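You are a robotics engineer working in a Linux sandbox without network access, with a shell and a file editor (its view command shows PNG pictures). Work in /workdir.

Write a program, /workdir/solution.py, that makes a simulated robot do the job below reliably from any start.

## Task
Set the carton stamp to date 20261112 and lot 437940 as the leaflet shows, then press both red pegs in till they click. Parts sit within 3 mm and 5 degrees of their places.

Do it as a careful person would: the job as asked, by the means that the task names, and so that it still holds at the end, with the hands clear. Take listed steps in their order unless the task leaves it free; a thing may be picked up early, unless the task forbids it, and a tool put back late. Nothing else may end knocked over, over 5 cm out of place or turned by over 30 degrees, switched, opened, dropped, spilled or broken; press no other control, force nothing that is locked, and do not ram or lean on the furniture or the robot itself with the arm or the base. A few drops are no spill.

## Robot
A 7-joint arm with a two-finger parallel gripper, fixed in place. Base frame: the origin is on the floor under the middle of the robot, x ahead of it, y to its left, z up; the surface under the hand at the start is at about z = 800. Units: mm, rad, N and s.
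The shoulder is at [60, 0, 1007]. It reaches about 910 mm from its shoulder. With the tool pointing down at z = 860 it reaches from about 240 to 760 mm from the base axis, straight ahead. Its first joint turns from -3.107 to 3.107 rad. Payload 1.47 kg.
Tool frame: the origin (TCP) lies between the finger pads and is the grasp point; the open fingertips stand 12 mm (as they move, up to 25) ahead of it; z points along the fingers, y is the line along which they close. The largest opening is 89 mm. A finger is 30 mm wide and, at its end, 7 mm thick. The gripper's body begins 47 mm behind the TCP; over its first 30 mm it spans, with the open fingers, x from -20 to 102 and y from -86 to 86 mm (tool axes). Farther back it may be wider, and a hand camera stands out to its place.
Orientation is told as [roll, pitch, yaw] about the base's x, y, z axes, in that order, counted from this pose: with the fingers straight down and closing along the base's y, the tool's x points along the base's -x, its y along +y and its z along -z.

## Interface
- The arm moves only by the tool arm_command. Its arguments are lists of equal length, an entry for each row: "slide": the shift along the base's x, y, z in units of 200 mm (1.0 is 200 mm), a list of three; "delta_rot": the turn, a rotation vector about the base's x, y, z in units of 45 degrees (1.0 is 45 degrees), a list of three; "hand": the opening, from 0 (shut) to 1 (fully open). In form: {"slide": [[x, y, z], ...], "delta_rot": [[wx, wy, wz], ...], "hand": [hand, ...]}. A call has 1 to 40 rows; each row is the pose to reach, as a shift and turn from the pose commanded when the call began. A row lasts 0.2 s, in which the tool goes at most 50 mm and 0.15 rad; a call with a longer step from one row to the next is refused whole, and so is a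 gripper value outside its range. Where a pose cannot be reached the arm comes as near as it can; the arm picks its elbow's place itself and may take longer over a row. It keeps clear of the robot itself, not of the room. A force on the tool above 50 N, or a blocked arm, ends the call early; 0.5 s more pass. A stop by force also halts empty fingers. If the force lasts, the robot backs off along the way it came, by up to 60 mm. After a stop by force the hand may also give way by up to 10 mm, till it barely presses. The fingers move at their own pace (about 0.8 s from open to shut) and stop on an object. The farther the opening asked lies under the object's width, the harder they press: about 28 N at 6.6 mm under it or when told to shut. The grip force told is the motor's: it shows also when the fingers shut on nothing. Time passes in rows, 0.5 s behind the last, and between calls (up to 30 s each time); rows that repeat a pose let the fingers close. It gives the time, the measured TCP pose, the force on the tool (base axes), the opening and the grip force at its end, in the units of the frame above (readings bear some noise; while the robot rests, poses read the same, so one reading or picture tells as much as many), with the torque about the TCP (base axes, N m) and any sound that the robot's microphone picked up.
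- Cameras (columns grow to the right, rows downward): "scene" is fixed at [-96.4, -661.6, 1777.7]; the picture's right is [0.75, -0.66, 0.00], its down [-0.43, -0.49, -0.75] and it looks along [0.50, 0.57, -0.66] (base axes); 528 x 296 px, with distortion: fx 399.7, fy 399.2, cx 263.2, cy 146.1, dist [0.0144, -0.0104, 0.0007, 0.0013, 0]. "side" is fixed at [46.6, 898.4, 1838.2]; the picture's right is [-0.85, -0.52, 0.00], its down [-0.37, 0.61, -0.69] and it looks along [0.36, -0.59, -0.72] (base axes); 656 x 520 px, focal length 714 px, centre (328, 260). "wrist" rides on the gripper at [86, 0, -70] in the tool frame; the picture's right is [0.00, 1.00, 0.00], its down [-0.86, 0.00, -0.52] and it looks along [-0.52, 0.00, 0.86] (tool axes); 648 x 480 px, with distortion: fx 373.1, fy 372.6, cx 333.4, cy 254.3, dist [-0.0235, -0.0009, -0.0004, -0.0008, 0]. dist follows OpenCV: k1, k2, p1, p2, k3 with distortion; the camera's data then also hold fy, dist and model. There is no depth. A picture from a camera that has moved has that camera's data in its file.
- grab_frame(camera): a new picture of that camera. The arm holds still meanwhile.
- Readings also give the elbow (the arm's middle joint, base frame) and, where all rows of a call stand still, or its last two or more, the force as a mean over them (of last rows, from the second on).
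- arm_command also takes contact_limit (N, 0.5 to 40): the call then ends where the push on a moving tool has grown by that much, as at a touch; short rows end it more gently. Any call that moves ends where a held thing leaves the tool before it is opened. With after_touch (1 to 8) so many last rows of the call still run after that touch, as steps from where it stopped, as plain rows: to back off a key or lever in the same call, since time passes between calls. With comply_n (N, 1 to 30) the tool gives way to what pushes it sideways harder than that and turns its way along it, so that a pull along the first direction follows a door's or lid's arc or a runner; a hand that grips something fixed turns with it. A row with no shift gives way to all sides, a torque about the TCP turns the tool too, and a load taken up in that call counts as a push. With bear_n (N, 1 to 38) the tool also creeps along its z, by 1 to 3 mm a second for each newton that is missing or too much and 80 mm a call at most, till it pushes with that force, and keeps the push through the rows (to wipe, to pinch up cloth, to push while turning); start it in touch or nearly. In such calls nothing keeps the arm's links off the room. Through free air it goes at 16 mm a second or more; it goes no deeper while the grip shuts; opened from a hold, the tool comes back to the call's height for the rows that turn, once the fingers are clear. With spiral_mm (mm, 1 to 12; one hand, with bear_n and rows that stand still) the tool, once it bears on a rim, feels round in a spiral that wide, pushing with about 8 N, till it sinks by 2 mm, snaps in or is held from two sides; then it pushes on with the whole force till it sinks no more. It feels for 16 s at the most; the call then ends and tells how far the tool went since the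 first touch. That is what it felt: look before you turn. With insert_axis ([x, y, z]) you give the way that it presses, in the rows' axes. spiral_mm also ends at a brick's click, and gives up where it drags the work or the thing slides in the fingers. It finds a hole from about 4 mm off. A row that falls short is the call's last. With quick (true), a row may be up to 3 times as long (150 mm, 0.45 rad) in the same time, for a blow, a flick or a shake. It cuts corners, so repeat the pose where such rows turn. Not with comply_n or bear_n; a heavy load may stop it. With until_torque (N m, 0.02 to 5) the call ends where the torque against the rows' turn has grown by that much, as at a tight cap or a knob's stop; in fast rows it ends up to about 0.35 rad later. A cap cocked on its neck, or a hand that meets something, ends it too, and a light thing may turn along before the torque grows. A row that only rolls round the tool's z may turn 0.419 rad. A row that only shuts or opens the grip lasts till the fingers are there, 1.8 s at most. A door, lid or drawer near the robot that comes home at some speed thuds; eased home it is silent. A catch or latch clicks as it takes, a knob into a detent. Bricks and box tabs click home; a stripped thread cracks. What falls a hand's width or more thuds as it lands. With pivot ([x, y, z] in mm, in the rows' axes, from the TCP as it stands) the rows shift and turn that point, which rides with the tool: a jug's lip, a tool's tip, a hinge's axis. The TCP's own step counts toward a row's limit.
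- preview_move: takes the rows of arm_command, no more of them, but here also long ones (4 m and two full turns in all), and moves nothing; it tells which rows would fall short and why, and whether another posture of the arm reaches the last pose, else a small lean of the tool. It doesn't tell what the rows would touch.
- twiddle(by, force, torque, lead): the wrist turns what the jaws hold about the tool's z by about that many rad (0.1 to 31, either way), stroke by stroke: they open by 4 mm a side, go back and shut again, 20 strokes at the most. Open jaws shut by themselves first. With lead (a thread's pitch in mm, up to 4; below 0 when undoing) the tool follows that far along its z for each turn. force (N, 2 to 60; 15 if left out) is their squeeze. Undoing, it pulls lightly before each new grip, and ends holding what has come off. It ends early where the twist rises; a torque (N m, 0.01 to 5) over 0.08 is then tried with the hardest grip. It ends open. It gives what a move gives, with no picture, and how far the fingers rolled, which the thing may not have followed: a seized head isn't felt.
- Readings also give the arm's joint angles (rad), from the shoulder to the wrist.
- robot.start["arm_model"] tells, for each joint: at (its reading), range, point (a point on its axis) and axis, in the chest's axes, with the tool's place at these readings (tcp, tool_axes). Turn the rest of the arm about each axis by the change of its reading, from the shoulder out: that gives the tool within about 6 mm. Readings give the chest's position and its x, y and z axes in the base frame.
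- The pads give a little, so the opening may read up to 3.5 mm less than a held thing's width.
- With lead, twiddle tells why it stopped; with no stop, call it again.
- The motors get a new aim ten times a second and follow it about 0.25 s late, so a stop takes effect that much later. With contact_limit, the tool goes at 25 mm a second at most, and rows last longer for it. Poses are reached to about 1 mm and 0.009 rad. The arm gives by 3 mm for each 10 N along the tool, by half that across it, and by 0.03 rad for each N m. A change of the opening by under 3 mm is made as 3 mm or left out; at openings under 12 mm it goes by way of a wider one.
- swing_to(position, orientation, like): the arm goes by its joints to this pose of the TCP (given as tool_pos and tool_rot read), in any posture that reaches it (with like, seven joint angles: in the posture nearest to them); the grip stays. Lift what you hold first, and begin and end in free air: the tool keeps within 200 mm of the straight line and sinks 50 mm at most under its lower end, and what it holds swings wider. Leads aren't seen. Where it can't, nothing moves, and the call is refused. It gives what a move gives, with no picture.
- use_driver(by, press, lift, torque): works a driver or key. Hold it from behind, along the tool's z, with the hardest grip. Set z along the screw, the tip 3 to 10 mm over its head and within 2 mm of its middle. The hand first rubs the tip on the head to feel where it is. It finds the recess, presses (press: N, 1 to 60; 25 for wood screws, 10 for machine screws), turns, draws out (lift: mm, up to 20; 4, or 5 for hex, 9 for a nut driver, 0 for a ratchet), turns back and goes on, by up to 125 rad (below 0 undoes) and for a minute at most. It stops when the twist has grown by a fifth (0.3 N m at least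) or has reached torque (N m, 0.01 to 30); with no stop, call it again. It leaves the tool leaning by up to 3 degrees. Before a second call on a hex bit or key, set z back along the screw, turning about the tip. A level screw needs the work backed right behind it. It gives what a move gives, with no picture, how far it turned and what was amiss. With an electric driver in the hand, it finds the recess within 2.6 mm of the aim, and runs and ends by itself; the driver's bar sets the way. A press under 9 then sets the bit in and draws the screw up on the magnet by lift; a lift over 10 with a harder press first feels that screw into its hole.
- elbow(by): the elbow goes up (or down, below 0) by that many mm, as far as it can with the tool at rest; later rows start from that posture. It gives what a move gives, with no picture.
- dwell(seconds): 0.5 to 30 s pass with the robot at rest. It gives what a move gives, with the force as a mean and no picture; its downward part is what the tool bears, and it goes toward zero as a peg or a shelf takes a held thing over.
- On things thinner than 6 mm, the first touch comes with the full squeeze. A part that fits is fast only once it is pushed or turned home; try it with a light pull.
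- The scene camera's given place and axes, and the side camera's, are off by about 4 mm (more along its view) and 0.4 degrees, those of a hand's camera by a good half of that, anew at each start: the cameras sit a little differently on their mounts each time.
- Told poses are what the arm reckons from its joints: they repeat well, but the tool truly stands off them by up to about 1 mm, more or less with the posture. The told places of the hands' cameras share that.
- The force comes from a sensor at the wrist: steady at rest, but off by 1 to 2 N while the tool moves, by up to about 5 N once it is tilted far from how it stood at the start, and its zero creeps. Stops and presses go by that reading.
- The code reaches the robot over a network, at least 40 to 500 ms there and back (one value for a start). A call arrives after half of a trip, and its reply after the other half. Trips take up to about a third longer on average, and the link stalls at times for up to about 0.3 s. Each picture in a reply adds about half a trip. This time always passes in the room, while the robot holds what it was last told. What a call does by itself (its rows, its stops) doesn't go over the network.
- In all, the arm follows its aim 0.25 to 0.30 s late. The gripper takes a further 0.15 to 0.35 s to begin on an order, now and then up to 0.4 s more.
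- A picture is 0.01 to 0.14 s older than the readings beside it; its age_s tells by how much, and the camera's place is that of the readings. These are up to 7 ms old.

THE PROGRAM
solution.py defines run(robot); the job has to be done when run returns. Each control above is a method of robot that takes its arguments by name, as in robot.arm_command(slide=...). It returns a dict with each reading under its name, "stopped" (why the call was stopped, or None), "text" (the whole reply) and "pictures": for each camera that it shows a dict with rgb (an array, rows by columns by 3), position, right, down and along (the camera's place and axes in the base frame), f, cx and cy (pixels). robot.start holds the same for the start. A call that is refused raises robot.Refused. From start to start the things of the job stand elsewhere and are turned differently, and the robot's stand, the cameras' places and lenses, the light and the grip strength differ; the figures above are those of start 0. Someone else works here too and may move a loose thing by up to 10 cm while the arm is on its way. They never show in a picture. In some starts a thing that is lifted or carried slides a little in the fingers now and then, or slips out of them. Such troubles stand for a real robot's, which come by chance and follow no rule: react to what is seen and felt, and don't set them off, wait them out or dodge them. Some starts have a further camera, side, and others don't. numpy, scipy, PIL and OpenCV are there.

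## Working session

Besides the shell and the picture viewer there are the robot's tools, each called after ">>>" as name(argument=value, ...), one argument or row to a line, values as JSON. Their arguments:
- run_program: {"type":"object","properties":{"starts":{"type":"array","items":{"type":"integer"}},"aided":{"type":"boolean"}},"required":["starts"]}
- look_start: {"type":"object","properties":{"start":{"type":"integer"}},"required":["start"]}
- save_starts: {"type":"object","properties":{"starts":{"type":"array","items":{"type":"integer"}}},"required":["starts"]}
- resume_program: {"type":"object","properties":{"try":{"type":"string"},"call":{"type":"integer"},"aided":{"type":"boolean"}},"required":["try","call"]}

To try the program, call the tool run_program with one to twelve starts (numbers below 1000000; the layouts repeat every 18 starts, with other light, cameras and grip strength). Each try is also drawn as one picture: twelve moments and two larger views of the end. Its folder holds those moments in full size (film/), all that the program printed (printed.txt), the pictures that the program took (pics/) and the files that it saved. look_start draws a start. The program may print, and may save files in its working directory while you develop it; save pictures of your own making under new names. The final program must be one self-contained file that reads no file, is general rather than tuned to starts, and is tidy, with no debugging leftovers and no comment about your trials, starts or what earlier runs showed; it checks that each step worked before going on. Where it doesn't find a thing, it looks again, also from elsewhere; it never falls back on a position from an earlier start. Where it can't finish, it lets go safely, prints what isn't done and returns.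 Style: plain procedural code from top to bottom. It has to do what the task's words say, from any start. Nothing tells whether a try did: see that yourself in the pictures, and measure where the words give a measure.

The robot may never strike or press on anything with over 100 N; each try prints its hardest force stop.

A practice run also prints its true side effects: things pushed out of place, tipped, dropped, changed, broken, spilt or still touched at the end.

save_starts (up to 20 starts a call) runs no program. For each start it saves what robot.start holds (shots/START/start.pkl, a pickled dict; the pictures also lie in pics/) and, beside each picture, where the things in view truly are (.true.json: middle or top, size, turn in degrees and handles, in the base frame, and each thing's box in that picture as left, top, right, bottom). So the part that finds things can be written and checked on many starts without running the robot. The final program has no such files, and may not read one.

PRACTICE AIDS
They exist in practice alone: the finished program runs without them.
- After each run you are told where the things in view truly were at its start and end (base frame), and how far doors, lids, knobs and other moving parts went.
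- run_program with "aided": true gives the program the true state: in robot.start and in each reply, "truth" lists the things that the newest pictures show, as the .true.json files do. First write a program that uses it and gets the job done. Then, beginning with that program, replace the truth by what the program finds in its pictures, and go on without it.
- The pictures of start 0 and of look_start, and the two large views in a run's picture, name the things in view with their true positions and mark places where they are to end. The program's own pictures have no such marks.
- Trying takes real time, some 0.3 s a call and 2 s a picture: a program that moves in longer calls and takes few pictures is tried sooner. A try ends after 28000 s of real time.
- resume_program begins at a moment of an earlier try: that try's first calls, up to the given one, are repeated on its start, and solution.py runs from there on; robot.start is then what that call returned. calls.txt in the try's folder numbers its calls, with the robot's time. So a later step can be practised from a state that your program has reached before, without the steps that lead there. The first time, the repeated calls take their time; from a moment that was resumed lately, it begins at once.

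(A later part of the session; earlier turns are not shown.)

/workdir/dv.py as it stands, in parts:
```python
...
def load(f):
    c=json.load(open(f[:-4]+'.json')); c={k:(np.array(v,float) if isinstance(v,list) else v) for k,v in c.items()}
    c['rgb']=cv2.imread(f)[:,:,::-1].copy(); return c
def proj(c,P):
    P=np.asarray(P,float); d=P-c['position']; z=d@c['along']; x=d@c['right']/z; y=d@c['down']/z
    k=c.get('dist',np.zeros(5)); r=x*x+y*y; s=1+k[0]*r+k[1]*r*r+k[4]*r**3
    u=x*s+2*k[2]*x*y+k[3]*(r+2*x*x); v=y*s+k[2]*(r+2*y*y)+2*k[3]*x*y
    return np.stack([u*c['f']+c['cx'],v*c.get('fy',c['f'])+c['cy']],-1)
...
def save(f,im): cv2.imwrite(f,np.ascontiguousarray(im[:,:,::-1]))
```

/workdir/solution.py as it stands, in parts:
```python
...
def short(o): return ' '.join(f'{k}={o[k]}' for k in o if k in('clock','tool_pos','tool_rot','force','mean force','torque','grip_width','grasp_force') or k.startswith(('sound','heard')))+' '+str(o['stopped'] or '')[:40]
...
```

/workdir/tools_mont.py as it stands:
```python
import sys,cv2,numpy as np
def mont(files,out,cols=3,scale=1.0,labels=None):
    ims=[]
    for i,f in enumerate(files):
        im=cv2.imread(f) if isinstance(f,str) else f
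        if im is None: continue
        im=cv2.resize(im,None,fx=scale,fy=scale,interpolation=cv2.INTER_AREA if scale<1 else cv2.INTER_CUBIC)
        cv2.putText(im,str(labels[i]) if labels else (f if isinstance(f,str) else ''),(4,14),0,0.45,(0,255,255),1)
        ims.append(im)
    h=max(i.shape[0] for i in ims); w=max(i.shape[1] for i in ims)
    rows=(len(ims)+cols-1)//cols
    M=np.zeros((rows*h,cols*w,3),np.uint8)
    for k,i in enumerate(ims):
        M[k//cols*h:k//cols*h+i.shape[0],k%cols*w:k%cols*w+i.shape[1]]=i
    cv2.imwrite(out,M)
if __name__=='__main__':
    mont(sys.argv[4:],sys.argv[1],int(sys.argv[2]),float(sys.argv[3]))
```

View /workdir/view/a.png

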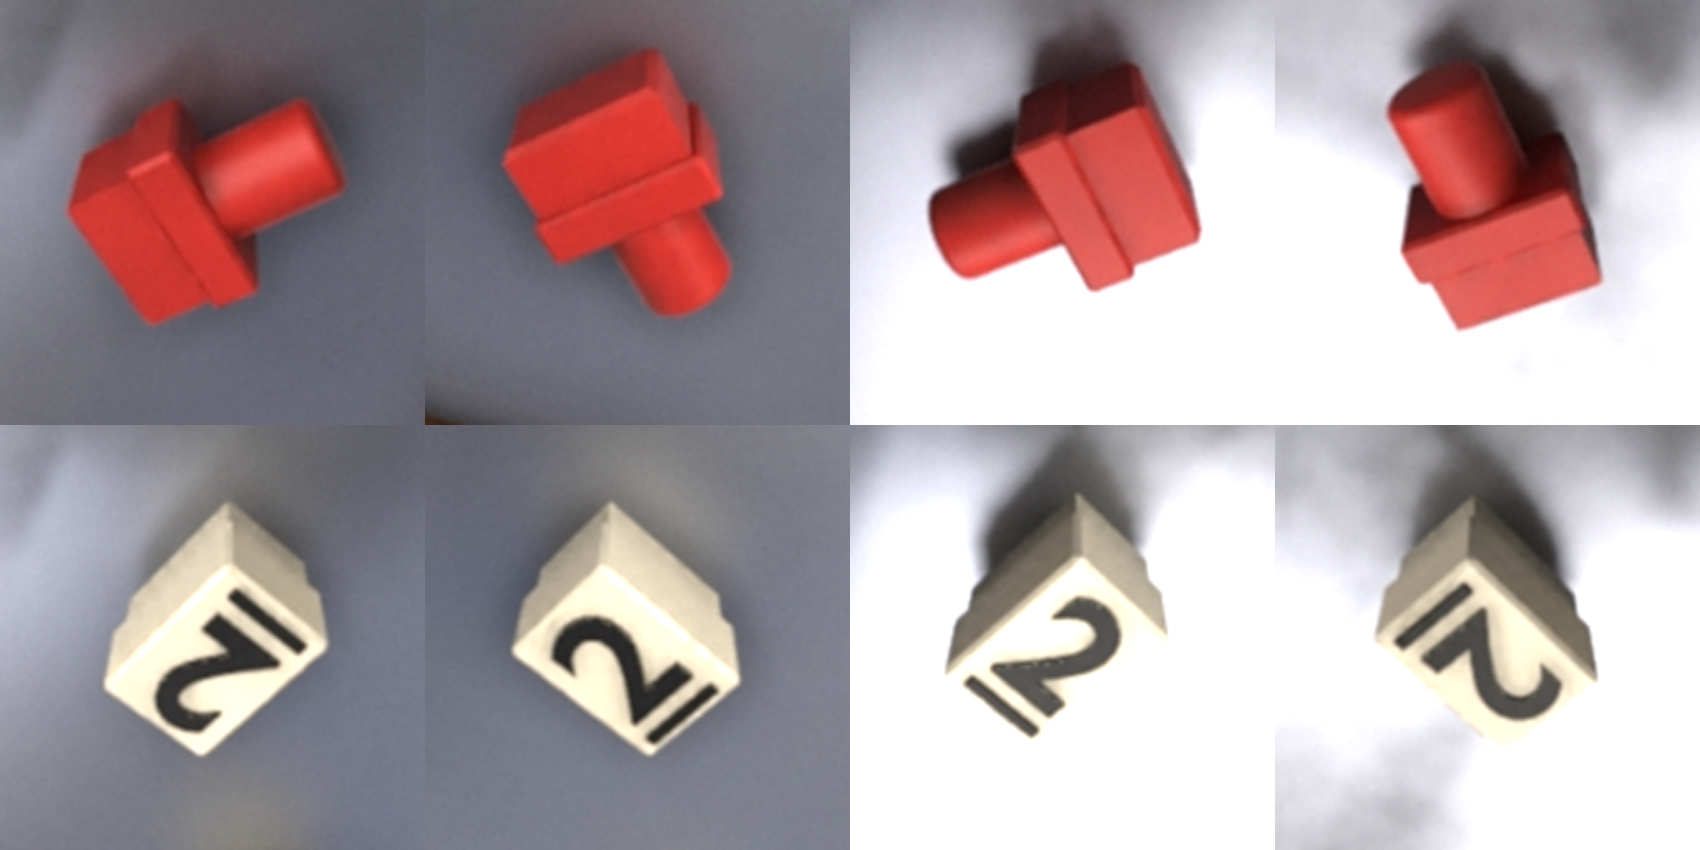

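```bash
cd /workdir; mkdir -p src; cat > src/c0.py <<'E'
import numpy as np, cv2, pickle, time
from types import SimpleNamespace
from scipy.spatial.transform import Rotation
S=SimpleNamespace()
DOWN=np.diag([-1.,1,-1,1])
def pose(p=(0,0,0),w=(0,0,0)):
    T=np.eye(4); T[:3,:3]=cv2.Rodrigues(np.array(w,float))[0]; T[:3,3]=p; return T
def apply(T,P): return P@T[:3,:3].T+T[:3,3]
def rotvec(R): return Rotation.from_matrix(R).as_rotvec()
def forward(Q):
    m=S.arm; n=len(Q); R=np.tile(np.eye(3),(n,1,1)); t=np.zeros((n,3)); axes=[];points=[]
    for i in range(7):
        axes.append(R@m.axis[i]); points.append(R@m.point[i]+t)
        R=R@Rotation.from_rotvec(np.outer(Q[:,i]-m.at[i],m.axis[i])).as_matrix()
        t=points[-1]-R@m.point[i]
    T=np.tile(np.eye(4),(n,1,1)); T[:,:3,:3]=R@m.axes; T[:,:3,3]=R@m.tcp+t
    return T,np.stack(axes,1),np.stack(points,1)
def inverse(T):
    T=np.array(T).reshape(-1,4,4); free=[0,1,3,4,5,6]
    w=T[:,:3,3]-200*T[:,:3,2]-S.arm.point[0]
    Q=np.tile([0,0.4,0,1.5,0,1.1,0],(len(T),1)); Q[:,0]=np.arctan2(w[:,1],w[:,0])
    Q[:,6]=Q[:,0]-np.arctan2(T[:,1,1],T[:,0,1])-np.pi/2
    for _ in range(14):
        F,axes,points=forward(Q)
        e=np.c_[T[:,:3,3]-F[:,:3,3],200*rotvec(T[:,:3,:3]@F[:,:3,:3].transpose(0,2,1))]
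        J=np.concatenate([np.cross(axes,F[:,None,:3,3]-points),200*axes],2)[:,free]
        d=np.linalg.solve(J@J.transpose(0,2,1)+40*np.eye(6),J@e[...,None])[...,0]
        Q[:,free]+=d/np.maximum(1,np.abs(d).max(1,keepdims=True)/0.6)
        Q[:,:6]=np.clip(Q[:,:6],[-2.5,-1,0,0.3,-2.2,0.1],[2.5,1.9,0,2.9,2.2,2.6])
    Q[:,6]=(Q[:,6]+np.pi)%(2*np.pi)-np.pi
    reach=np.linalg.norm(points[:,5]-points[:,0],axis=1)
    return Q,(np.linalg.norm(e,axis=1)<1)&(reach<640)&(Q[:,5]>0.3)&(abs(Q[:,6])<2.95)
def note(o):
    S.reply=o; S.tool=pose(o['tool_pos'],Rotation.from_euler('xyz',o['tool_rot']).as_rotvec())@DOWN; return o
def init(robot):
    S.robot=robot; note(robot.start); S.opening=89
    m=robot.start['arm_model']; c=np.array(robot.start['chest position']); a=np.array(m['axis'])
    S.arm=SimpleNamespace(at=np.array(m['at']),axis=a/np.linalg.norm(a,axis=1)[:,None],point=m['point']+c,tcp=m['tcp']+c,axes=Rotation.from_matrix(np.array(m['tool_axes']).T).as_matrix())
def follow(way,step=45,**k):
    rows=[]; a=S.tool
    for b in way:
        d=b[:3,3]-a[:3,3]; w=rotvec(b[:3,:3]@a[:3,:3].T)
        n=int(max(1,np.ceil(np.linalg.norm(d)/step),np.ceil(np.linalg.norm(w)/0.14)))
        for f in np.arange(1,n+1)/n:
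            T=pose((0,0,0),w*f)@a; T[:3,3]=a[:3,3]+d*f; rows.append(T)
        a=b
    base=S.tool
    for i in range(0,len(rows),40):
        part=rows[i:i+40]
        o=note(S.robot.arm_command(slide=[((T[:3,3]-base[:3,3])/200).tolist() for T in part],delta_rot=[(rotvec(T[:3,:3]@base[:3,:3].T)/(np.pi/4)).tolist() for T in part],hand=[S.opening/89]*len(part),**k))
        base=part[-1]
        if o['stopped'] or np.linalg.norm(S.tool[:3,3]-base[:3,3])>5:
            print('SHORT',base[:3,3].round(1),o['text'].replace('\n',' ')); return False
    return True
def raised(T,dz): return pose((0,0,dz))@T
def travel(T,z=0):
    a=raised(S.tool,max(0,z-S.tool[2,3])); b=raised(T,max(0,z-T[2,3]))
    Q,ok=inverse([a,b]); Q[0,6]+=2*np.pi*np.round((S.reply['joint angles'][6]-Q[0,6])/(2*np.pi))
    F=forward(Q[0]+np.linspace(0,1,30)[:,None]*(Q[1]-Q[0]))[0]
    n=int(1+max(np.linalg.norm(np.diff(F[:,:3,3],axis=0),axis=1).max()*29/44,np.linalg.norm(rotvec(F[1:,:3,:3]@F[:-1,:3,:3].transpose(0,2,1)),axis=1).max()*29/0.135))
    F=forward(Q[0]+np.linspace(0,1,n+1)[:,None]*(Q[1]-Q[0]))[0]; F[:,2,3]=np.linspace(a[2,3],b[2,3],n+1)
    way=([a] if a[2,3]>S.tool[2,3]+1 else [])+list(F[1:-1])+[b]+([T] if b[2,3]>T[2,3]+1 else [])
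    r=follow(way); print('q',Q[1].round(2),ok,S.reply['joint angles'],S.reply['clock']); return r
MOUNT=pose((85.3,1,-70.6),(0,-0.543,0))
def viewpose(c,az,tilt,spin=0):
    T=pose(c,(0,0,az))@pose(w=(0,-tilt,0))@pose(w=(0,0,spin))@DOWN
    return T@np.linalg.inv(MOUNT)
def lookat(t,dist,az,tilt,spin=0):
    return viewpose(np.array(t)-dist*np.array([np.cos(az)*np.sin(tilt),np.sin(az)*np.sin(tilt),-np.cos(tilt)]),az,tilt,spin)
def snap(tag,cam='wrist'):
    p=S.robot.grab_frame(camera=cam)['pictures'][cam]; p=dict(p); p.pop('rgb'); p['tag']=tag; p['w']=S.reply['grip_width']; p['tool']=S.tool; S.log.append(p)
E
cat src/c0.py > solution.py; cat >> solution.py <<'E'
def run(robot):
    init(robot); S.log=[]; S.opening=12
    tr=robot.start['truth']; F=[t for t in tr if 'frame' in t['name']][0]['centre']
    A=np.arctan2(F[1],F[0]-60)
    for r,tilt,azs in ((320,0.25,(-0.55,0,0.55)),(490,0.45,(0.72,0.36,0,-0.36,-0.72))):
        for a in azs:
            a+=A; travel(viewpose((60+r*np.cos(a),r*np.sin(a),1160),a,tilt)); snap('survey')
    S.opening=42
    for az,tilt in ((0,0.35),(1.3,0.45),(-1.3,0.45)):
        T=lookat([F[0],F[1],818],250,A+az,tilt)
        if inverse([T])[1][0]: travel(T,960); snap('frame')
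    for k,t in enumerate(tr):
        if t['tilt']>2:
            c=t['centre']; a=np.arctan2(c[1],c[0]-60)
            for az,tilt in ((0,0.4),(0.9,0.65),(-0.9,0.65)):
                T=lookat(c,210,a+az,tilt)
                if inverse([T])[1][0]: travel(T,960); snap('part%d'%k)
    pickle.dump(dict(log=S.log,truth=tr),open('log.pkl','wb'))
E
```

```text
(no output)
```

>>> run_program(
  starts=[22,26,31],
  aided=true,
)

```text
start 22: the program ran to its end; ended at 74 s after 29 calls; force stops 0; side effects: none; picture: runs/006_start22/film.png
truly, at the start (base frame, mm): brass stamp frame middle [370.0, 43.0, 817.0], turned -90.0 degrees; number two type block middle [683.0, 278.0, 815.0], turned 77.0 degrees; number zero type block middle [666.0, 125.0, 815.0], turned -10.0 degrees; number two type block middle [504.0, 275.0, 815.0], turned 0.0 degrees; number six type block middle [658.0, -31.0, 815.0], turned 26.0 degrees; number one type block middle [503.0, 207.0, 822.0], turned 40.0 degrees; number one type block middle [690.0, -131.0, 815.0], turned -163.0 degrees; number one type block middle [601.0, -39.0, 815.0], turned -131.0 degrees; number two type block middle [736.0, -82.0, 815.0], turned -154.0 degrees; number four type block middle [542.0, -24.0, 815.0], turned -153.0 degrees; number three type block middle [699.0, 344.0, 815.0], turned 99.0 degrees; number seven type block middle [684.0, -82.0, 815.0], turned -148.0 degrees; number nine type block middle [481.0, -127.0, 815.0], turned -11.0 degrees; number four type block middle [577.0, -161.0, 815.0], turned -43.0 degrees; number zero type block middle [739.0, 150.0, 815.0], turned 88.0 degrees; red locking peg middle [704.0, 24.0, 810.0], turned 87.0 degrees
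truly, at the end (base frame, mm): brass stamp frame middle [370.0, 43.0, 817.0], turned -90.0 degrees; number two type block middle [683.0, 278.0, 815.0], turned 77.0 degrees; number zero type block middle [666.0, 125.0, 815.0], turned -10.0 degrees; number two type block middle [504.0, 275.0, 815.0], turned 0.0 degrees; number six type block middle [658.0, -31.0, 815.0], turned 26.0 degrees; number one type block middle [503.0, 207.0, 822.0], turned 40.0 degrees; number one type block middle [690.0, -131.0, 815.0], turned -163.0 degrees; number one type block middle [601.0, -39.0, 815.0], turned -131.0 degrees; number two type block middle [736.0, -82.0, 815.0], turned -154.0 degrees; number four type block middle [542.0, -24.0, 815.0], turned -153.0 degrees; number three type block middle [699.0, 344.0, 815.0], turned 99.0 degrees; number seven type block middle [684.0, -82.0, 815.0], turned -148.0 degrees; number nine type block middle [481.0, -127.0, 815.0], turned -11.0 degrees; number four type block middle [577.0, -161.0, 815.0], turned -43.0 degrees; number zero type block middle [739.0, 150.0, 815.0], turned 88.0 degrees; red locking peg middle [704.0, 24.0, 810.0], turned 87.0 degrees
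q [-0.41 -0.08  0.    1.81 -0.    1.71  3.14] [ True False] [-2.227, -0.876, 1.187, 1.745, 0.621, 1.981, 2.457] 13.4
q [ 0.14 -0.08  0.    1.81 -0.    1.71  3.14] [False False] [-1.735, -0.997, 1.134, 1.738, 0.695, 2.047, 2.375] 15.4
q [ 0.69 -0.08  0.    1.81 -0.    1.71  3.14] [False False] [-1.264, -1.105, 1.086, 1.717, 0.77, 2.135, 2.292] 18.2
q [ 0.86  0.45  0.    1.09 -0.    1.69  3.14] [False False] [-1.606, -1.018, 1.401, 1.025, 1.101, 2.056, 2.634] 20.6
q [ 0.5   0.45  0.    1.09 -0.    1.69  3.14] [False False] [-1.972, -0.997, 1.438, 1.009, 1.077, 2.044, 2.656] 23.3
q [ 0.14  0.45  0.    1.09 -0.    1.69  3.14] [False False] [-2.332, -0.997, 1.438, 1.014, 1.075, 2.047, 2.648] 25.3
q [-0.22  0.45  0.    1.09 -0.    1.69  3.14] [False False] [-2.695, -0.983, 1.47, 1.002, 1.045, 2.035, 2.667] 27.3
q [-0.58  0.45  0.    1.09 -0.    1.69  3.14] [False False] [-3.042, -0.983, 1.457, 1.023, 1.052, 2.026, 2.655] 29.6
q [ 0.1  -0.55  0.    2.55 -0.1   1.17  1.85] [False  True] [-1.306, -1.276, 0.969, 2.464, 0.843, 1.63, 0.942] 34.6
q [ 0.17 -0.55  0.    2.55  0.1   1.17 -1.85] [ True  True] [-1.189, -1.189, 0.929, 2.463, 0.888, 1.709, -2.637] 41.2
q [ 0.34 -0.04  0.    2.12  0.11  1.    2.09] [ True  True] [-1.635, -1.602, 1.107, 2.047, 1.485, 2.026, 1.276] 48.2
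q [ 0.53 -0.04  0.    2.12 -0.11  1.   -2.09] [ True  True] [-1.342, -1.445, 1.218, 2.072, 1.274, 1.71, -3.012] 56.4
q [-0.04  0.49  0.    1.42  0.1   1.18  2.13] [ True  True] [-2.372, -1.412, 1.337, 1.41, 1.564, 1.826, 1.562] 65.4
q [ 0.11  0.48  0.    1.43 -0.1   1.17 -2.13] [ True  True] [-2.21, -1.421, 1.346, 1.412, 1.417, 1.717, -2.798] 73.8

start 26: the program ran to its end; ended at 68 s after 29 calls; force stops 0; side effects: none; picture: runs/006_start26/film.png
truly, at the start (base frame, mm): brass stamp frame middle [628.0, 114.0, 817.0], turned -89.0 degrees; number two type block middle [597.0, 543.0, 815.0], turned -161.0 degrees; number zero type block middle [691.0, 508.0, 815.0], turned 44.0 degrees; number two type block middle [364.0, 236.0, 815.0], turned 24.0 degrees; number six type block middle [772.0, 51.0, 815.0], turned -180.0 degrees; number one type block middle [532.0, 110.0, 815.0], turned 85.0 degrees; number one type block middle [683.0, 277.0, 815.0], turned 94.0 degrees; number one type block middle [727.0, 236.0, 815.0], turned -104.0 degrees; number two type block middle [501.0, 294.0, 815.0], turned -50.0 degrees; number four type block middle [462.0, -50.0, 815.0], turned -175.0 degrees; number three type block middle [502.0, 394.0, 810.0], turned -147.0 degrees; number seven type block middle [434.0, 23.0, 815.0], turned -48.0 degrees; number nine type block middle [732.0, 185.0, 815.0], turned -173.0 degrees; number four type block middle [773.0, -168.0, 815.0], turned -11.0 degrees; number zero type block middle [460.0, 432.0, 815.0], turned 134.0 degrees; red locking peg middle [413.0, 152.0, 810.0], turned -179.0 degrees
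truly, at the end (base frame, mm): brass stamp frame middle [628.0, 114.0, 817.0], turned -89.0 degrees; number two type block middle [597.0, 543.0, 815.0], turned -161.0 degrees; number zero type block middle [691.0, 508.0, 815.0], turned 44.0 degrees; number two type block middle [364.0, 236.0, 815.0], turned 24.0 degrees; number six type block middle [772.0, 51.0, 815.0], turned -180.0 degrees; number one type block middle [532.0, 110.0, 815.0], turned 85.0 degrees; number one type block middle [683.0, 277.0, 815.0], turned 94.0 degrees; number one type block middle [727.0, 236.0, 815.0], turned -104.0 degrees; number two type block middle [501.0, 294.0, 815.0], turned -50.0 degrees; number four type block middle [462.0, -50.0, 815.0], turned -175.0 degrees; number three type block middle [502.0, 394.0, 810.0], turned -147.0 degrees; number seven type block middle [434.0, 23.0, 815.0], turned -48.0 degrees; number nine type block middle [732.0, 185.0, 815.0], turned -173.0 degrees; number four type block middle [773.0, -168.0, 815.0], turned -11.0 degrees; number zero type block middle [460.0, 432.0, 815.0], turned 134.0 degrees; red locking peg middle [413.0, 152.0, 810.0], turned -179.0 degrees
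q [-0.35 -0.08  0.    1.81 -0.    1.71  3.14] [ True False] [-2.129, -0.813, 1.206, 1.756, 0.581, 1.939, 2.51] 13.0
q [ 0.2  -0.08  0.    1.81 -0.    1.71  3.14] [False False] [-1.635, -0.922, 1.168, 1.745, 0.648, 2.002, 2.426] 14.8
q [ 0.75 -0.08  0.    1.81 -0.    1.71  3.14] [False False] [-1.159, -1.04, 1.117, 1.728, 0.726, 2.084, 2.335] 16.7
q [ 0.92  0.45  0.    1.09 -0.    1.69  3.14] [False False] [-1.557, -0.977, 1.473, 1.005, 1.047, 2.033, 2.663] 18.6
q [ 0.56  0.45  0.    1.09 -0.    1.69  3.14] [False False] [-1.911, -0.967, 1.492, 1.009, 1.026, 2.021, 2.662] 20.4
q [ 0.2   0.45  0.    1.09 -0.    1.69  3.14] [False False] [-2.26, -0.956, 1.503, 1.028, 1.009, 2.004, 2.672] 22.2
q [-0.16  0.45  0.    1.09 -0.    1.69  3.14] [False False] [-2.625, -0.944, 1.524, 1.016, 0.995, 2.002, 2.672] 24.0
q [-0.52  0.45  0.    1.09 -0.    1.69  3.14] [False False] [-2.981, -0.939, 1.534, 1.021, 0.983, 1.991, 2.679] 25.9
q [ 0.18  0.37  0.    1.56 -0.1   1.23  1.86] [False  True] [-2.021, -1.018, 1.588, 1.504, 0.929, 1.56, 1.258] 29.9
q [ 0.21  0.36  0.    1.57  0.1   1.23 -1.86] [ True  True] [-2.19, -0.548, 2.173, 1.546, 0.546, 1.342, -2.136] 36.3
q [0.65 0.3  0.   1.69 0.1  1.09 2.12] [ True  True] [-1.475, -0.956, 1.676, 1.693, 1.077, 1.412, 1.55] 42.7
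q [ 0.81  0.3   0.    1.7  -0.1   1.09 -2.12] [ True  True] [-1.604, -0.476, 2.281, 1.766, 0.319, 1.007, -2.384] 50.9
q [ 0.28 -0.39  0.    2.46  0.11  1.02  2.06] [ True  True] [-1.168, -1.124, 1.15, 2.445, 1.075, 1.506, 1.285] 59.6
q [ 0.53 -0.4   0.    2.47 -0.11  1.02 -2.06] [ True  True] [-1.059, -1.487, 1.138, 2.433, 1.171, 1.674, -3.06] 67.7

start 31: the program ran to its end; ended at 54 s after 25 calls; force stops 0; side effects: none; picture: runs/006_start31/film.png
truly, at the start (base frame, mm): brass stamp frame middle [556.0, 330.0, 817.0], turned -45.0 degrees; number two type block middle [705.0, 314.0, 815.0], turned 115.0 degrees; number zero type block middle [277.0, 331.0, 815.0], turned -97.0 degrees; number two type block middle [442.0, 435.0, 818.0], turned 27.0 degrees; number six type block middle [729.0, 277.0, 815.0], turned 131.0 degrees; number one type block middle [416.0, 207.0, 815.0], turned -21.0 degrees; number one type block middle [429.0, 267.0, 815.0], turned -170.0 degrees; number one type block middle [357.0, 343.0, 815.0], turned -139.0 degrees; number two type block middle [281.0, 646.0, 815.0], turned 18.0 degrees; number four type block middle [547.0, 155.0, 815.0], turned 86.0 degrees; number three type block middle [490.0, 247.0, 815.0], turned 35.0 degrees; number seven type block middle [624.0, -17.0, 815.0], turned -48.0 degrees; number nine type block middle [358.0, 187.0, 815.0], turned -9.0 degrees; number four type block middle [888.0, 207.0, 815.0], turned 164.0 degrees; number zero type block middle [328.0, 485.0, 821.0], turned -137.0 degrees; red locking peg middle [552.0, 554.0, 810.0], turned 169.0 degrees
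truly, at the end (base frame, mm): brass stamp frame middle [556.0, 330.0, 817.0], turned -45.0 degrees; number two type block middle [705.0, 314.0, 815.0], turned 115.0 degrees; number zero type block middle [277.0, 331.0, 815.0], turned -97.0 degrees; number two type block middle [442.0, 435.0, 818.0], turned 27.0 degrees; number six type block middle [729.0, 277.0, 815.0], turned 131.0 degrees; number one type block middle [416.0, 207.0, 815.0], turned -21.0 degrees; number one type block middle [429.0, 267.0, 815.0], turned -170.0 degrees; number one type block middle [357.0, 343.0, 815.0], turned -139.0 degrees; number two type block middle [281.0, 646.0, 815.0], turned 18.0 degrees; number four type block middle [547.0, 155.0, 815.0], turned 86.0 degrees; number three type block middle [490.0, 247.0, 815.0], turned 35.0 degrees; number seven type block middle [624.0, -17.0, 815.0], turned -48.0 degrees; number nine type block middle [358.0, 187.0, 815.0], turned -9.0 degrees; number four type block middle [888.0, 207.0, 815.0], turned 164.0 degrees; number zero type block middle [328.0, 485.0, 821.0], turned -137.0 degrees; red locking peg middle [552.0, 554.0, 810.0], turned 169.0 degrees
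q [ 0.03 -0.08  0.    1.81 -0.    1.71  3.14] [ True False] [-1.77, -0.869, 1.187, 1.751, 0.618, 1.972, 2.463] 12.6
q [ 0.58 -0.08  0.    1.81 -0.    1.71  3.14] [False False] [-1.278, -0.983, 1.143, 1.738, 0.684, 2.039, 2.384] 14.6
q [ 1.13 -0.08  0.    1.81 -0.    1.71  3.14] [False False] [-1.136, -1.506, 0.782, 1.646, 1.021, 2.512, 1.977] 17.3
q [ 1.31  0.45  0.    1.09 -0.    1.69  3.14] [False False] [-1.283, -1.271, 0.948, 0.993, 1.578, 2.327, 2.587] 19.7
q [ 0.95  0.45  0.    1.09 -0.    1.69  3.14] [False False] [-1.63, -1.234, 1.018, 0.981, 1.515, 2.293, 2.587] 21.7
q [ 0.59  0.45  0.    1.09 -0.    1.69  3.14] [False False] [-1.965, -1.216, 1.059, 1.002, 1.463, 2.258, 2.588] 23.7
q [ 0.23  0.45  0.    1.09 -0.    1.69  3.14] [False False] [-2.33, -1.204, 1.072, 0.984, 1.45, 2.258, 2.599] 25.7
q [-0.13  0.45  0.    1.09 -0.    1.69  3.14] [False False] [-2.672, -1.18, 1.126, 0.988, 1.389, 2.227, 2.595] 27.7
q [ 0.57  0.43  0.    1.47 -0.09  1.26  1.86] [False  True] [-1.813, -1.503, 1.094, 1.381, 1.501, 2.016, 1.15] 31.9
q [ 0.6   0.42  0.    1.49  0.09  1.26 -1.86] [ True  True] [-1.751, -1.41, 1.183, 1.384, 1.541, 2.047, -2.447] 38.6
q [0.77 0.26 0.   1.75 0.1  1.07 2.11] [ True  True] [-1.426, -1.566, 1.155, 1.709, 1.62, 1.998, 1.435] 45.6
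q [ 0.93  0.25  0.    1.76 -0.1   1.07 -2.12] [ True  True] [-1.274, -1.653, 1.105, 1.716, 1.564, 1.939, -2.93] 54.0
```

```bash
cd /workdir; ls runs runs/*start31
```

```text
runs:
002_start0
004_start0
005_start0
006_start22
006_start26
006_start31

runs/006_start31:
calls.txt
film
film.png
log.pkl
pics
printed.txt
solution.py
```

```bash
cd /workdir
python3 tools_mont.py view/a.png 4 0.7 $(ls runs/006_start31/pics/*wrist.png | tail -12)
```

```text
(no output)
```

View /workdir/view/a.png

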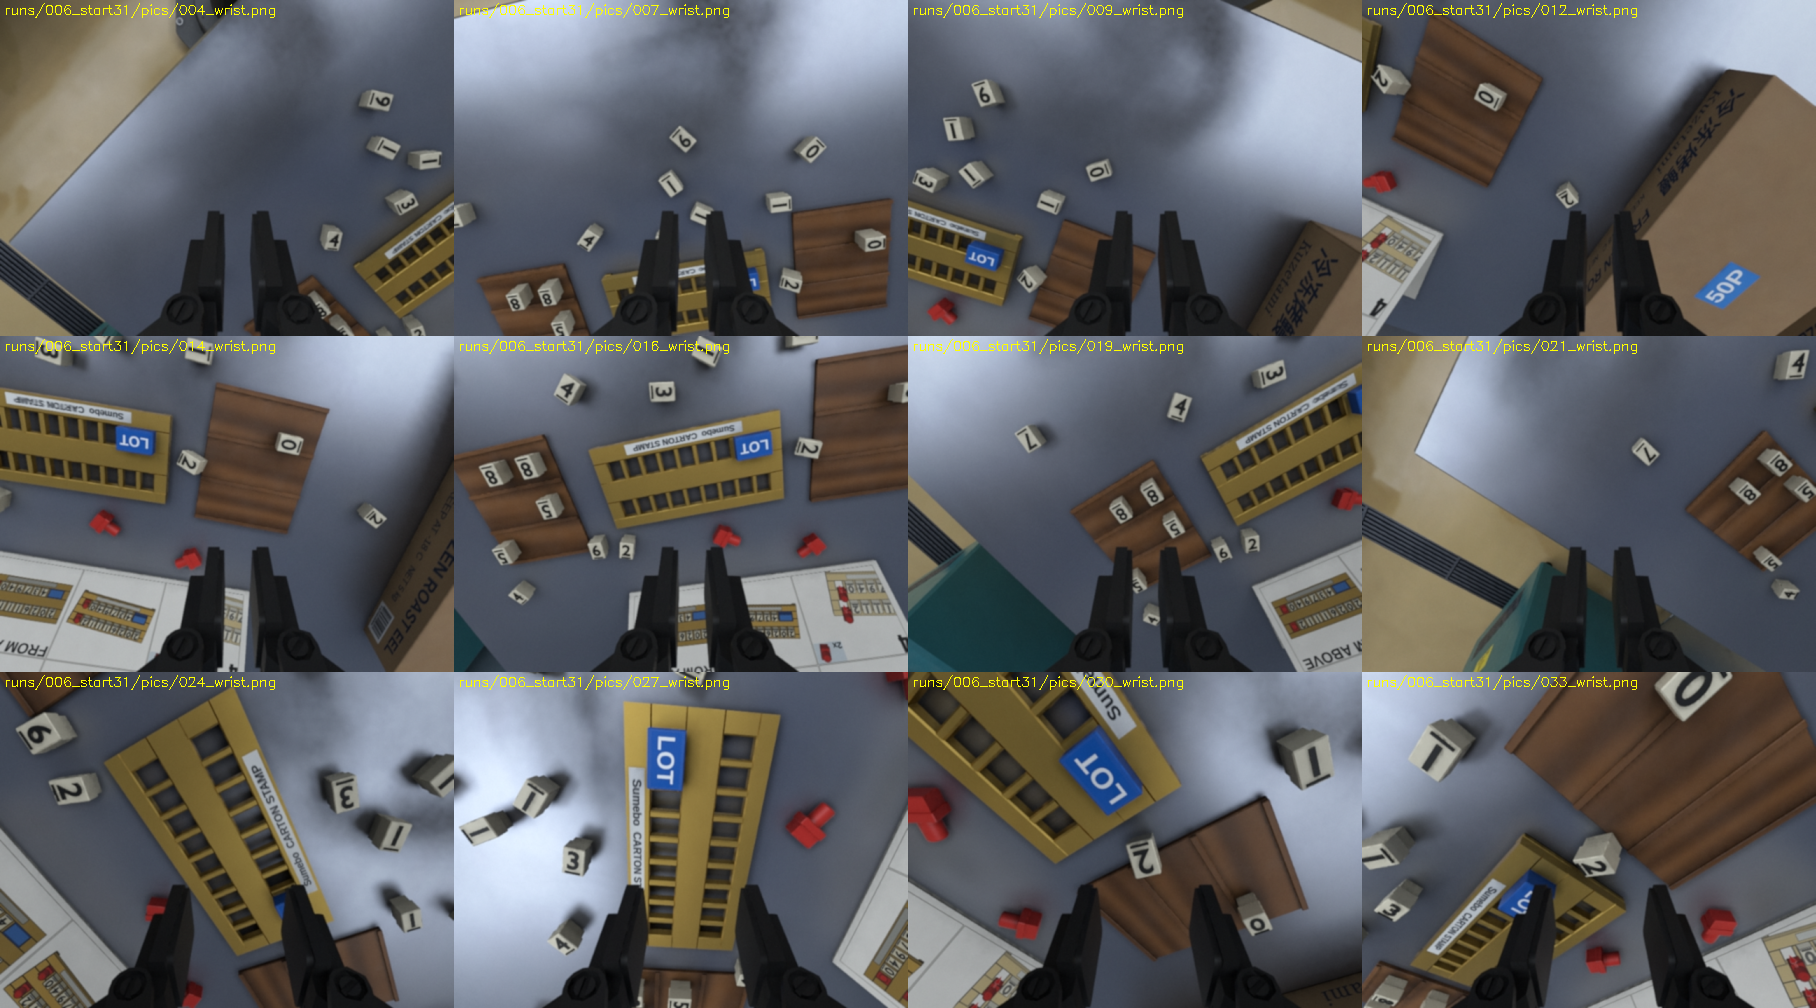

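```bash
cd /workdir; cat > src/meas.py <<'E'
import sys; sys.path.insert(0,'/workdir'); sys.path.insert(0,'/workdir/src')
from dv import *
from c0 import pose,apply,rotvec,MOUNT
from scipy.optimize import least_squares
from types import SimpleNamespace as NS
def view(f,w=89):
    c=load(f); T=np.eye(4); T[:3,:3]=Rot.from_matrix(np.c_[c['right'],c['down'],c['along']]).as_matrix(); T[:3,3]=c['position']
    return NS(T=T,c=c,img=cv2.GaussianBlur(c['rgb'].astype(np.float32),(0,0),0.6),f=f,w=w)
def pj(v,P,E):
    T=v.T@E; c=dict(v.c); c.update(position=T[:3,3],right=T[:3,0],down=T[:3,1],along=T[:3,2]); return proj(c,P)
def seg(a,b,n): 
    a=np.array(a,float);b=np.array(b,float); t=(np.arange(n)+1)/(n+1)
    return np.c_[a+t[:,None]*(b-a),np.tile((b-a)/np.linalg.norm(b-a),(n,1))]
def rectl(x0,x1,y0,y1,z,nx,ny): return [seg((x0,y,z),(x1,y,z),nx) for y in(y0,y1)]+[seg((x,y0,z),(x,y1,z),ny) for x in(x0,x1)]
def boxl(x0,x1,y0,y1,z0,z1,nx,ny,nz): return rectl(x0,x1,y0,y1,z0,nx,ny)+rectl(x0,x1,y0,y1,z1,nx,ny)+[seg((x,y,z0),(x,y,z1),nz) for x in(x0,x1) for y in(y0,y1)]
def hidden(P,eye,boxes):
    d=eye-P; d[abs(d)<1e-9]=1e-9
    a=(boxes[:,None,0]+.15-P)/d; b=(boxes[:,None,1]-.15-P)/d
    return ((np.minimum(a,b).max(2).clip(0))<np.maximum(a,b).min(2).clip(None,1)).any(0)
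def hits(v,T,L,boxes,E,reach):
    eye=apply(np.linalg.inv(T),(v.T@E)[:3,3]); ok=~hidden(L[:,:3],eye,boxes)
    uv=pj(v,apply(T,L[:,:3]),E); t=pj(v,apply(T,L[:,:3]+0.1*L[:,3:]),E)-uv; t/=np.linalg.norm(t,axis=1)[:,None]+1e-9; n=np.c_[-t[:,1],t[:,0]]
    ok&=(uv>6).all(1)&(uv<[642,474]).all(1)
    s=np.arange(-reach-1,reach+1.01,0.5); prof=0
    for k in(-1.5,0,1.5):
        g=(uv[:,None]+s[:,None]*n[:,None]+k*t[:,None]).astype(np.float32); prof=prof+cv2.remap(v.img,g[...,0],g[...,1],cv2.INTER_LINEAR)/3
    ok&=prof.max(2).min(1)>32
    G=np.linalg.norm(prof[:,2:]-prof[:,:-2],axis=2); s=s[1:-1]
    pk=(G[:,1:-1]>=G[:,2:])&(G[:,1:-1]>G[:,:-2]); i=(pk*G[:,1:-1]*np.exp(-(s[1:-1]/reach)**2)).argmax(1)+1; r=np.arange(len(L))
    a,b,c=G[r,i-1],G[r,i],G[r,i+1]; off=s[i]+0.25*(a-c)/(a-2*b+c-1e-6); ok&=pk[r,i-1]&(b>4)
    return np.where(ok)[0],n[ok],(n*uv).sum(1)[ok]+off[ok],np.minimum(b[ok],20)/20
def solve(items,x,reaches=(8,6,4,3,2,2,1.5)):
    "items: list of (view, fn(x,view)->(T,L,boxes,E))"
    for reach in reaches:
        H=[]
        for v,fn in items:
            T,L,B,E=fn(x,v); H.append(hits(v,T,L,B,E,reach))
        x0=x.copy()
        def res(x):
            o=[]
            for (v,fn),(i,n,t,w) in zip(items,H):
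                T,L,B,E=fn(x,v); o.append(((pj(v,apply(T,L[i,:3]),E)*n).sum(1)-t)*w)
            return np.concatenate(o+[(x-x0)*0.3])
        r=least_squares(res,x,loss='cauchy',f_scale=reach/5,max_nfev=6); x=r.x
    print('median res',np.median(abs(r.fun)),len(r.fun)); return x
def draw(v,T,L,B,E,s=3,half=None):
    eye=apply(np.linalg.inv(T),(v.T@E)[:3,3]); uv=pj(v,apply(T,L[~hidden(L[:,:3],eye,B),:3]),E)
    im=cv2.resize(v.c['rgb'],None,fx=s,fy=s,interpolation=cv2.INTER_CUBIC)
    for u in uv: cv2.circle(im,tuple(np.round((u+.5)*s-.5).astype(int)),1,(0,255,0),-1)
    if half: 
        c=(uv.mean(0)*s).astype(int).clip(half,np.array(im.shape[1::-1])-half); im=im[c[1]-half:c[1]+half,c[0]-half:c[0]+half]
    return im
FN='X Y top pitch x0 pw ya yb ph lx0 lx1 ly0 ly1 bx0 bx1 by0 by1 btop'.split()
FD=np.array([122,59,18,24,0,9.5,31,-25,13.5,-75,75,-56,-43,-106,-62,-39,-11,34.])
def frame(d):
    X,Y,top,pitch,x0,pw,ya,yb,ph,lx0,lx1,ly0,ly1,bx0,bx1,by0,by1,bt=d
    L=rectl(-X,X,-Y,Y,top,50,25)+rectl(lx0,lx1,ly0,ly1,top,30,4)+rectl(bx0,bx1,by0,by1,bt,10,7)
    for y,k0 in((ya,0),(yb,2)):
        for k in range(k0,9): x=x0+(k-4)*pitch; L+=rectl(x-pw,x+pw,y-ph,y+ph,top,3,5)
    return np.vstack(L),np.array([[[bx0,by0,top],[bx1,by1,bt]]])
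def Ecal(e): return pose(e[:3],e[3:6]/200)
if __name__=='__main__':
    items=[];x=list(FD); runs=[('006_start22',(370,43,-90)),('006_start26',(628,114,-89)),('006_start31',(556,330,-45)),('005_start0',(627,40,-90))]
    for k,(r,F) in enumerate(runs):
        x+=[F[0],F[1],np.radians(F[2])*100,0,0,0,0,0,0]
        def fn(x,v,k=k):
            p=x[18+9*k:27+9*k]; L,B=frame(x[:18]); return pose((p[0],p[1],800),(0,0,p[2]/100)),L,B,Ecal(p[3:])
        fs=sorted(glob.glob(f'runs/{r}/pics/*wrist.png'))
        if k==3: fs=[f for f in fs if f[-13:-10] in('043','067','163')]+[f'runs/002_start0/pics/{n}_wrist.png' for n in('022','024','027','030')]
        for f in fs:
            v=view(f); u=pj(v,np.array([F[0],F[1],818.]),np.eye(4))
            if (u>30).all() and (u<[620,400]).all(): items.append((v,fn))
    x=np.array(x,float); print(len(items))
    x=solve(items,x,(5,4,3,3,2,2,1.5))
    print(dict(zip(FN,x[:18].round(2).tolist())))
    for k in range(4): p=x[18+9*k:27+9*k].copy(); p[2]=np.degrees(p[2]/100); print(runs[k],p.round(2))
    np.save('view/x.npy',x)
    v,fn=items[-4]; save('view/a.png',draw(v,*fn(x,v))[650:1350,500:1900])
E
time python3 src/meas.py
```

```text
29
median res 0.2592594987895893 10858
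{'X': 122.45, 'Y': 59.34, 'top': 17.7, 'pitch': 24.01, 'x0': -0.4, 'pw': 9.14, 'ya': 30.32, 'yb': -25.92, 'ph': 13.01, 'lx0': -75.18, 'lx1': 75.45, 'ly0': -56.33, 'ly1': -42.97, 'bx0': -106.19, 'bx1': -62.2, 'by0': -39.71, 'by1': -11.45, 'btop': 33.65}
('006_start22', (370, 43, -90)) [ 3.7047e+02  4.3420e+01 -8.9730e+01 -1.0700e+00 -1.8800e+00 -2.0000e+00
 -1.3000e-01  3.0000e-02 -1.6000e-01]
('006_start26', (628, 114, -89)) [ 6.2729e+02  1.1576e+02 -8.8770e+01 -2.2800e+00  6.5000e-01  1.8600e+00
  2.5000e-01  1.2600e+00  8.0000e-02]
('006_start31', (556, 330, -45)) [ 5.5679e+02  3.3003e+02 -4.4970e+01 -3.7000e+00 -2.6200e+00  3.0300e+00
  9.0000e-02  9.7000e-01 -4.1000e-01]
('005_start0', (627, 40, -90)) [ 6.2753e+02  3.9850e+01 -8.9990e+01  6.8000e-01  1.5700e+00  2.1900e+00
 -8.5000e-01  1.7000e-01 -4.2000e-01]
real	1m41.341s
user	1m45.759s
sys	0m0.430s
```

View /workdir/view/a.png

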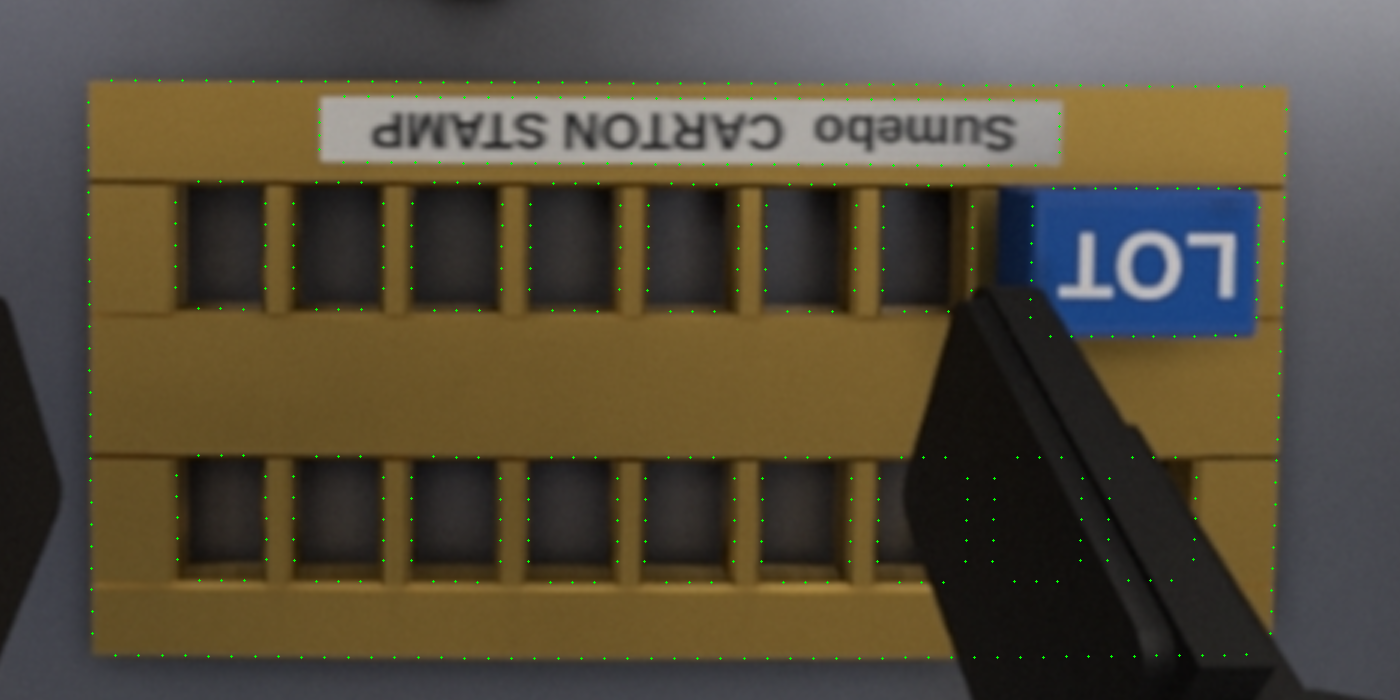

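```bash
cd /workdir
cat > src/meas2.py <<'E'
from meas import *
np.set_printoptions(suppress=True,precision=2)
e=np.load('view/x.npy')[-6:]
fs=sorted(glob.glob('runs/005_start0/pics/*wrist.png'))
def block(d):
    hx,hy,H,sx,sy,sh=d
    return np.vstack(boxl(-hx,hx,-hy,hy,sh,H,8,10,6)+boxl(-sx,sx,-sy,sy,0,sh,8,10,6)[:4]+boxl(-sx,sx,-sy,sy,0,sh,8,10,6)[8:]),np.array([[[-hx,-hy,sh],[hx,hy,H]],[[-sx,-sy,0],[sx,sy,sh]]])
def peg(d,eye):
    hx,hy,ct,sx,sy,sh,r,H=d
    L,B=block(d[:6]); a=np.arange(20)*np.pi/10; b=np.arctan2(eye[1],eye[0]); c=np.arccos(r/np.hypot(eye[0],eye[1]))
    L=np.vstack([L,np.c_[r*np.cos(a),r*np.sin(a),a*0+H,-np.sin(a),np.cos(a),a*0]]+[seg((r*np.cos(t),r*np.sin(t),ct),(r*np.cos(t),r*np.sin(t),H),8) for t in(b+c,b-c)])
    return L,np.concatenate([B,[[[-r*.7,-r*.7,ct],[r*.7,r*.7,H]],[[-r*.92,-r*.38,ct],[r*.92,r*.38,H]],[[-r*.38,-r*.92,ct],[r*.38,r*.92,H]]]])
def fb(x,v): return (pose((x[6],x[7],x[9]),(0,0,x[8]/20)),*block(x[:6]),Ecal(e))
it=[(view(f),fb) for f in fs[5:9]+fs[10:13]]
x=solve(it,np.array([10,14,30,8.5,12.5,14,390,100,np.radians(159)*20,800]),(4,3,3,2,2,1.5)); print('block',x)
o=[draw(v,*fn(x,v),half=200) for v,fn in it[:3]+it[-1:]]
def fp(x,v):
    T=pose(x[8:11],(0,0,x[11]/20))@pose(w=(0,-np.pi/2+x[12]/20,0))@pose((0,0,-20))
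    return (T,*peg(x[:8],apply(np.linalg.inv(T),v.T[:3,3])),Ecal(e))
it=[(view(f),fp) for f in fs[1:5]]
x=solve(it,np.array([10,14,20,8.5,12.5,14,8,40,470,316,810,np.radians(-130)*20,0]),(6,4,3,3,2,2,1.5)); print('peg',x)
o+=[draw(v,*fn(x,v),half=200) for v,fn in it]
save('view/a.png',np.vstack([np.hstack(o[:4]),np.hstack(o[4:])]))
# fingers: project nominal pad into picture
v=view(fs[12]); tool=v.T@np.linalg.inv(MOUNT); 
L=np.vstack([q for s in(1,-1) for q in boxl(-15,15,*sorted((s*21,s*27)),-14,23.8,12,4,16)])
im=draw(v,tool,L,np.zeros((0,2,3)),Ecal(e),s=3)[750:1440,450:1500]; save('view/b.png',cv2.convertScaleAbs(im,alpha=1.8))
E
python3 src/meas2.py; python3 tools_mont.py view/c.png 1 1 view/a.png view/b.png
```

```text
median res 0.29122573621918946 619
block [  9.37  13.95  27.04   8.53  12.56  10.79 390.89  99.52  55.58 801.91]
median res 0.29739325683937834 472
peg [  9.84  13.91  18.62   8.87  12.51  11.09   7.91  37.69 471.59 317.24
 809.64 -45.48  -0.17]
```

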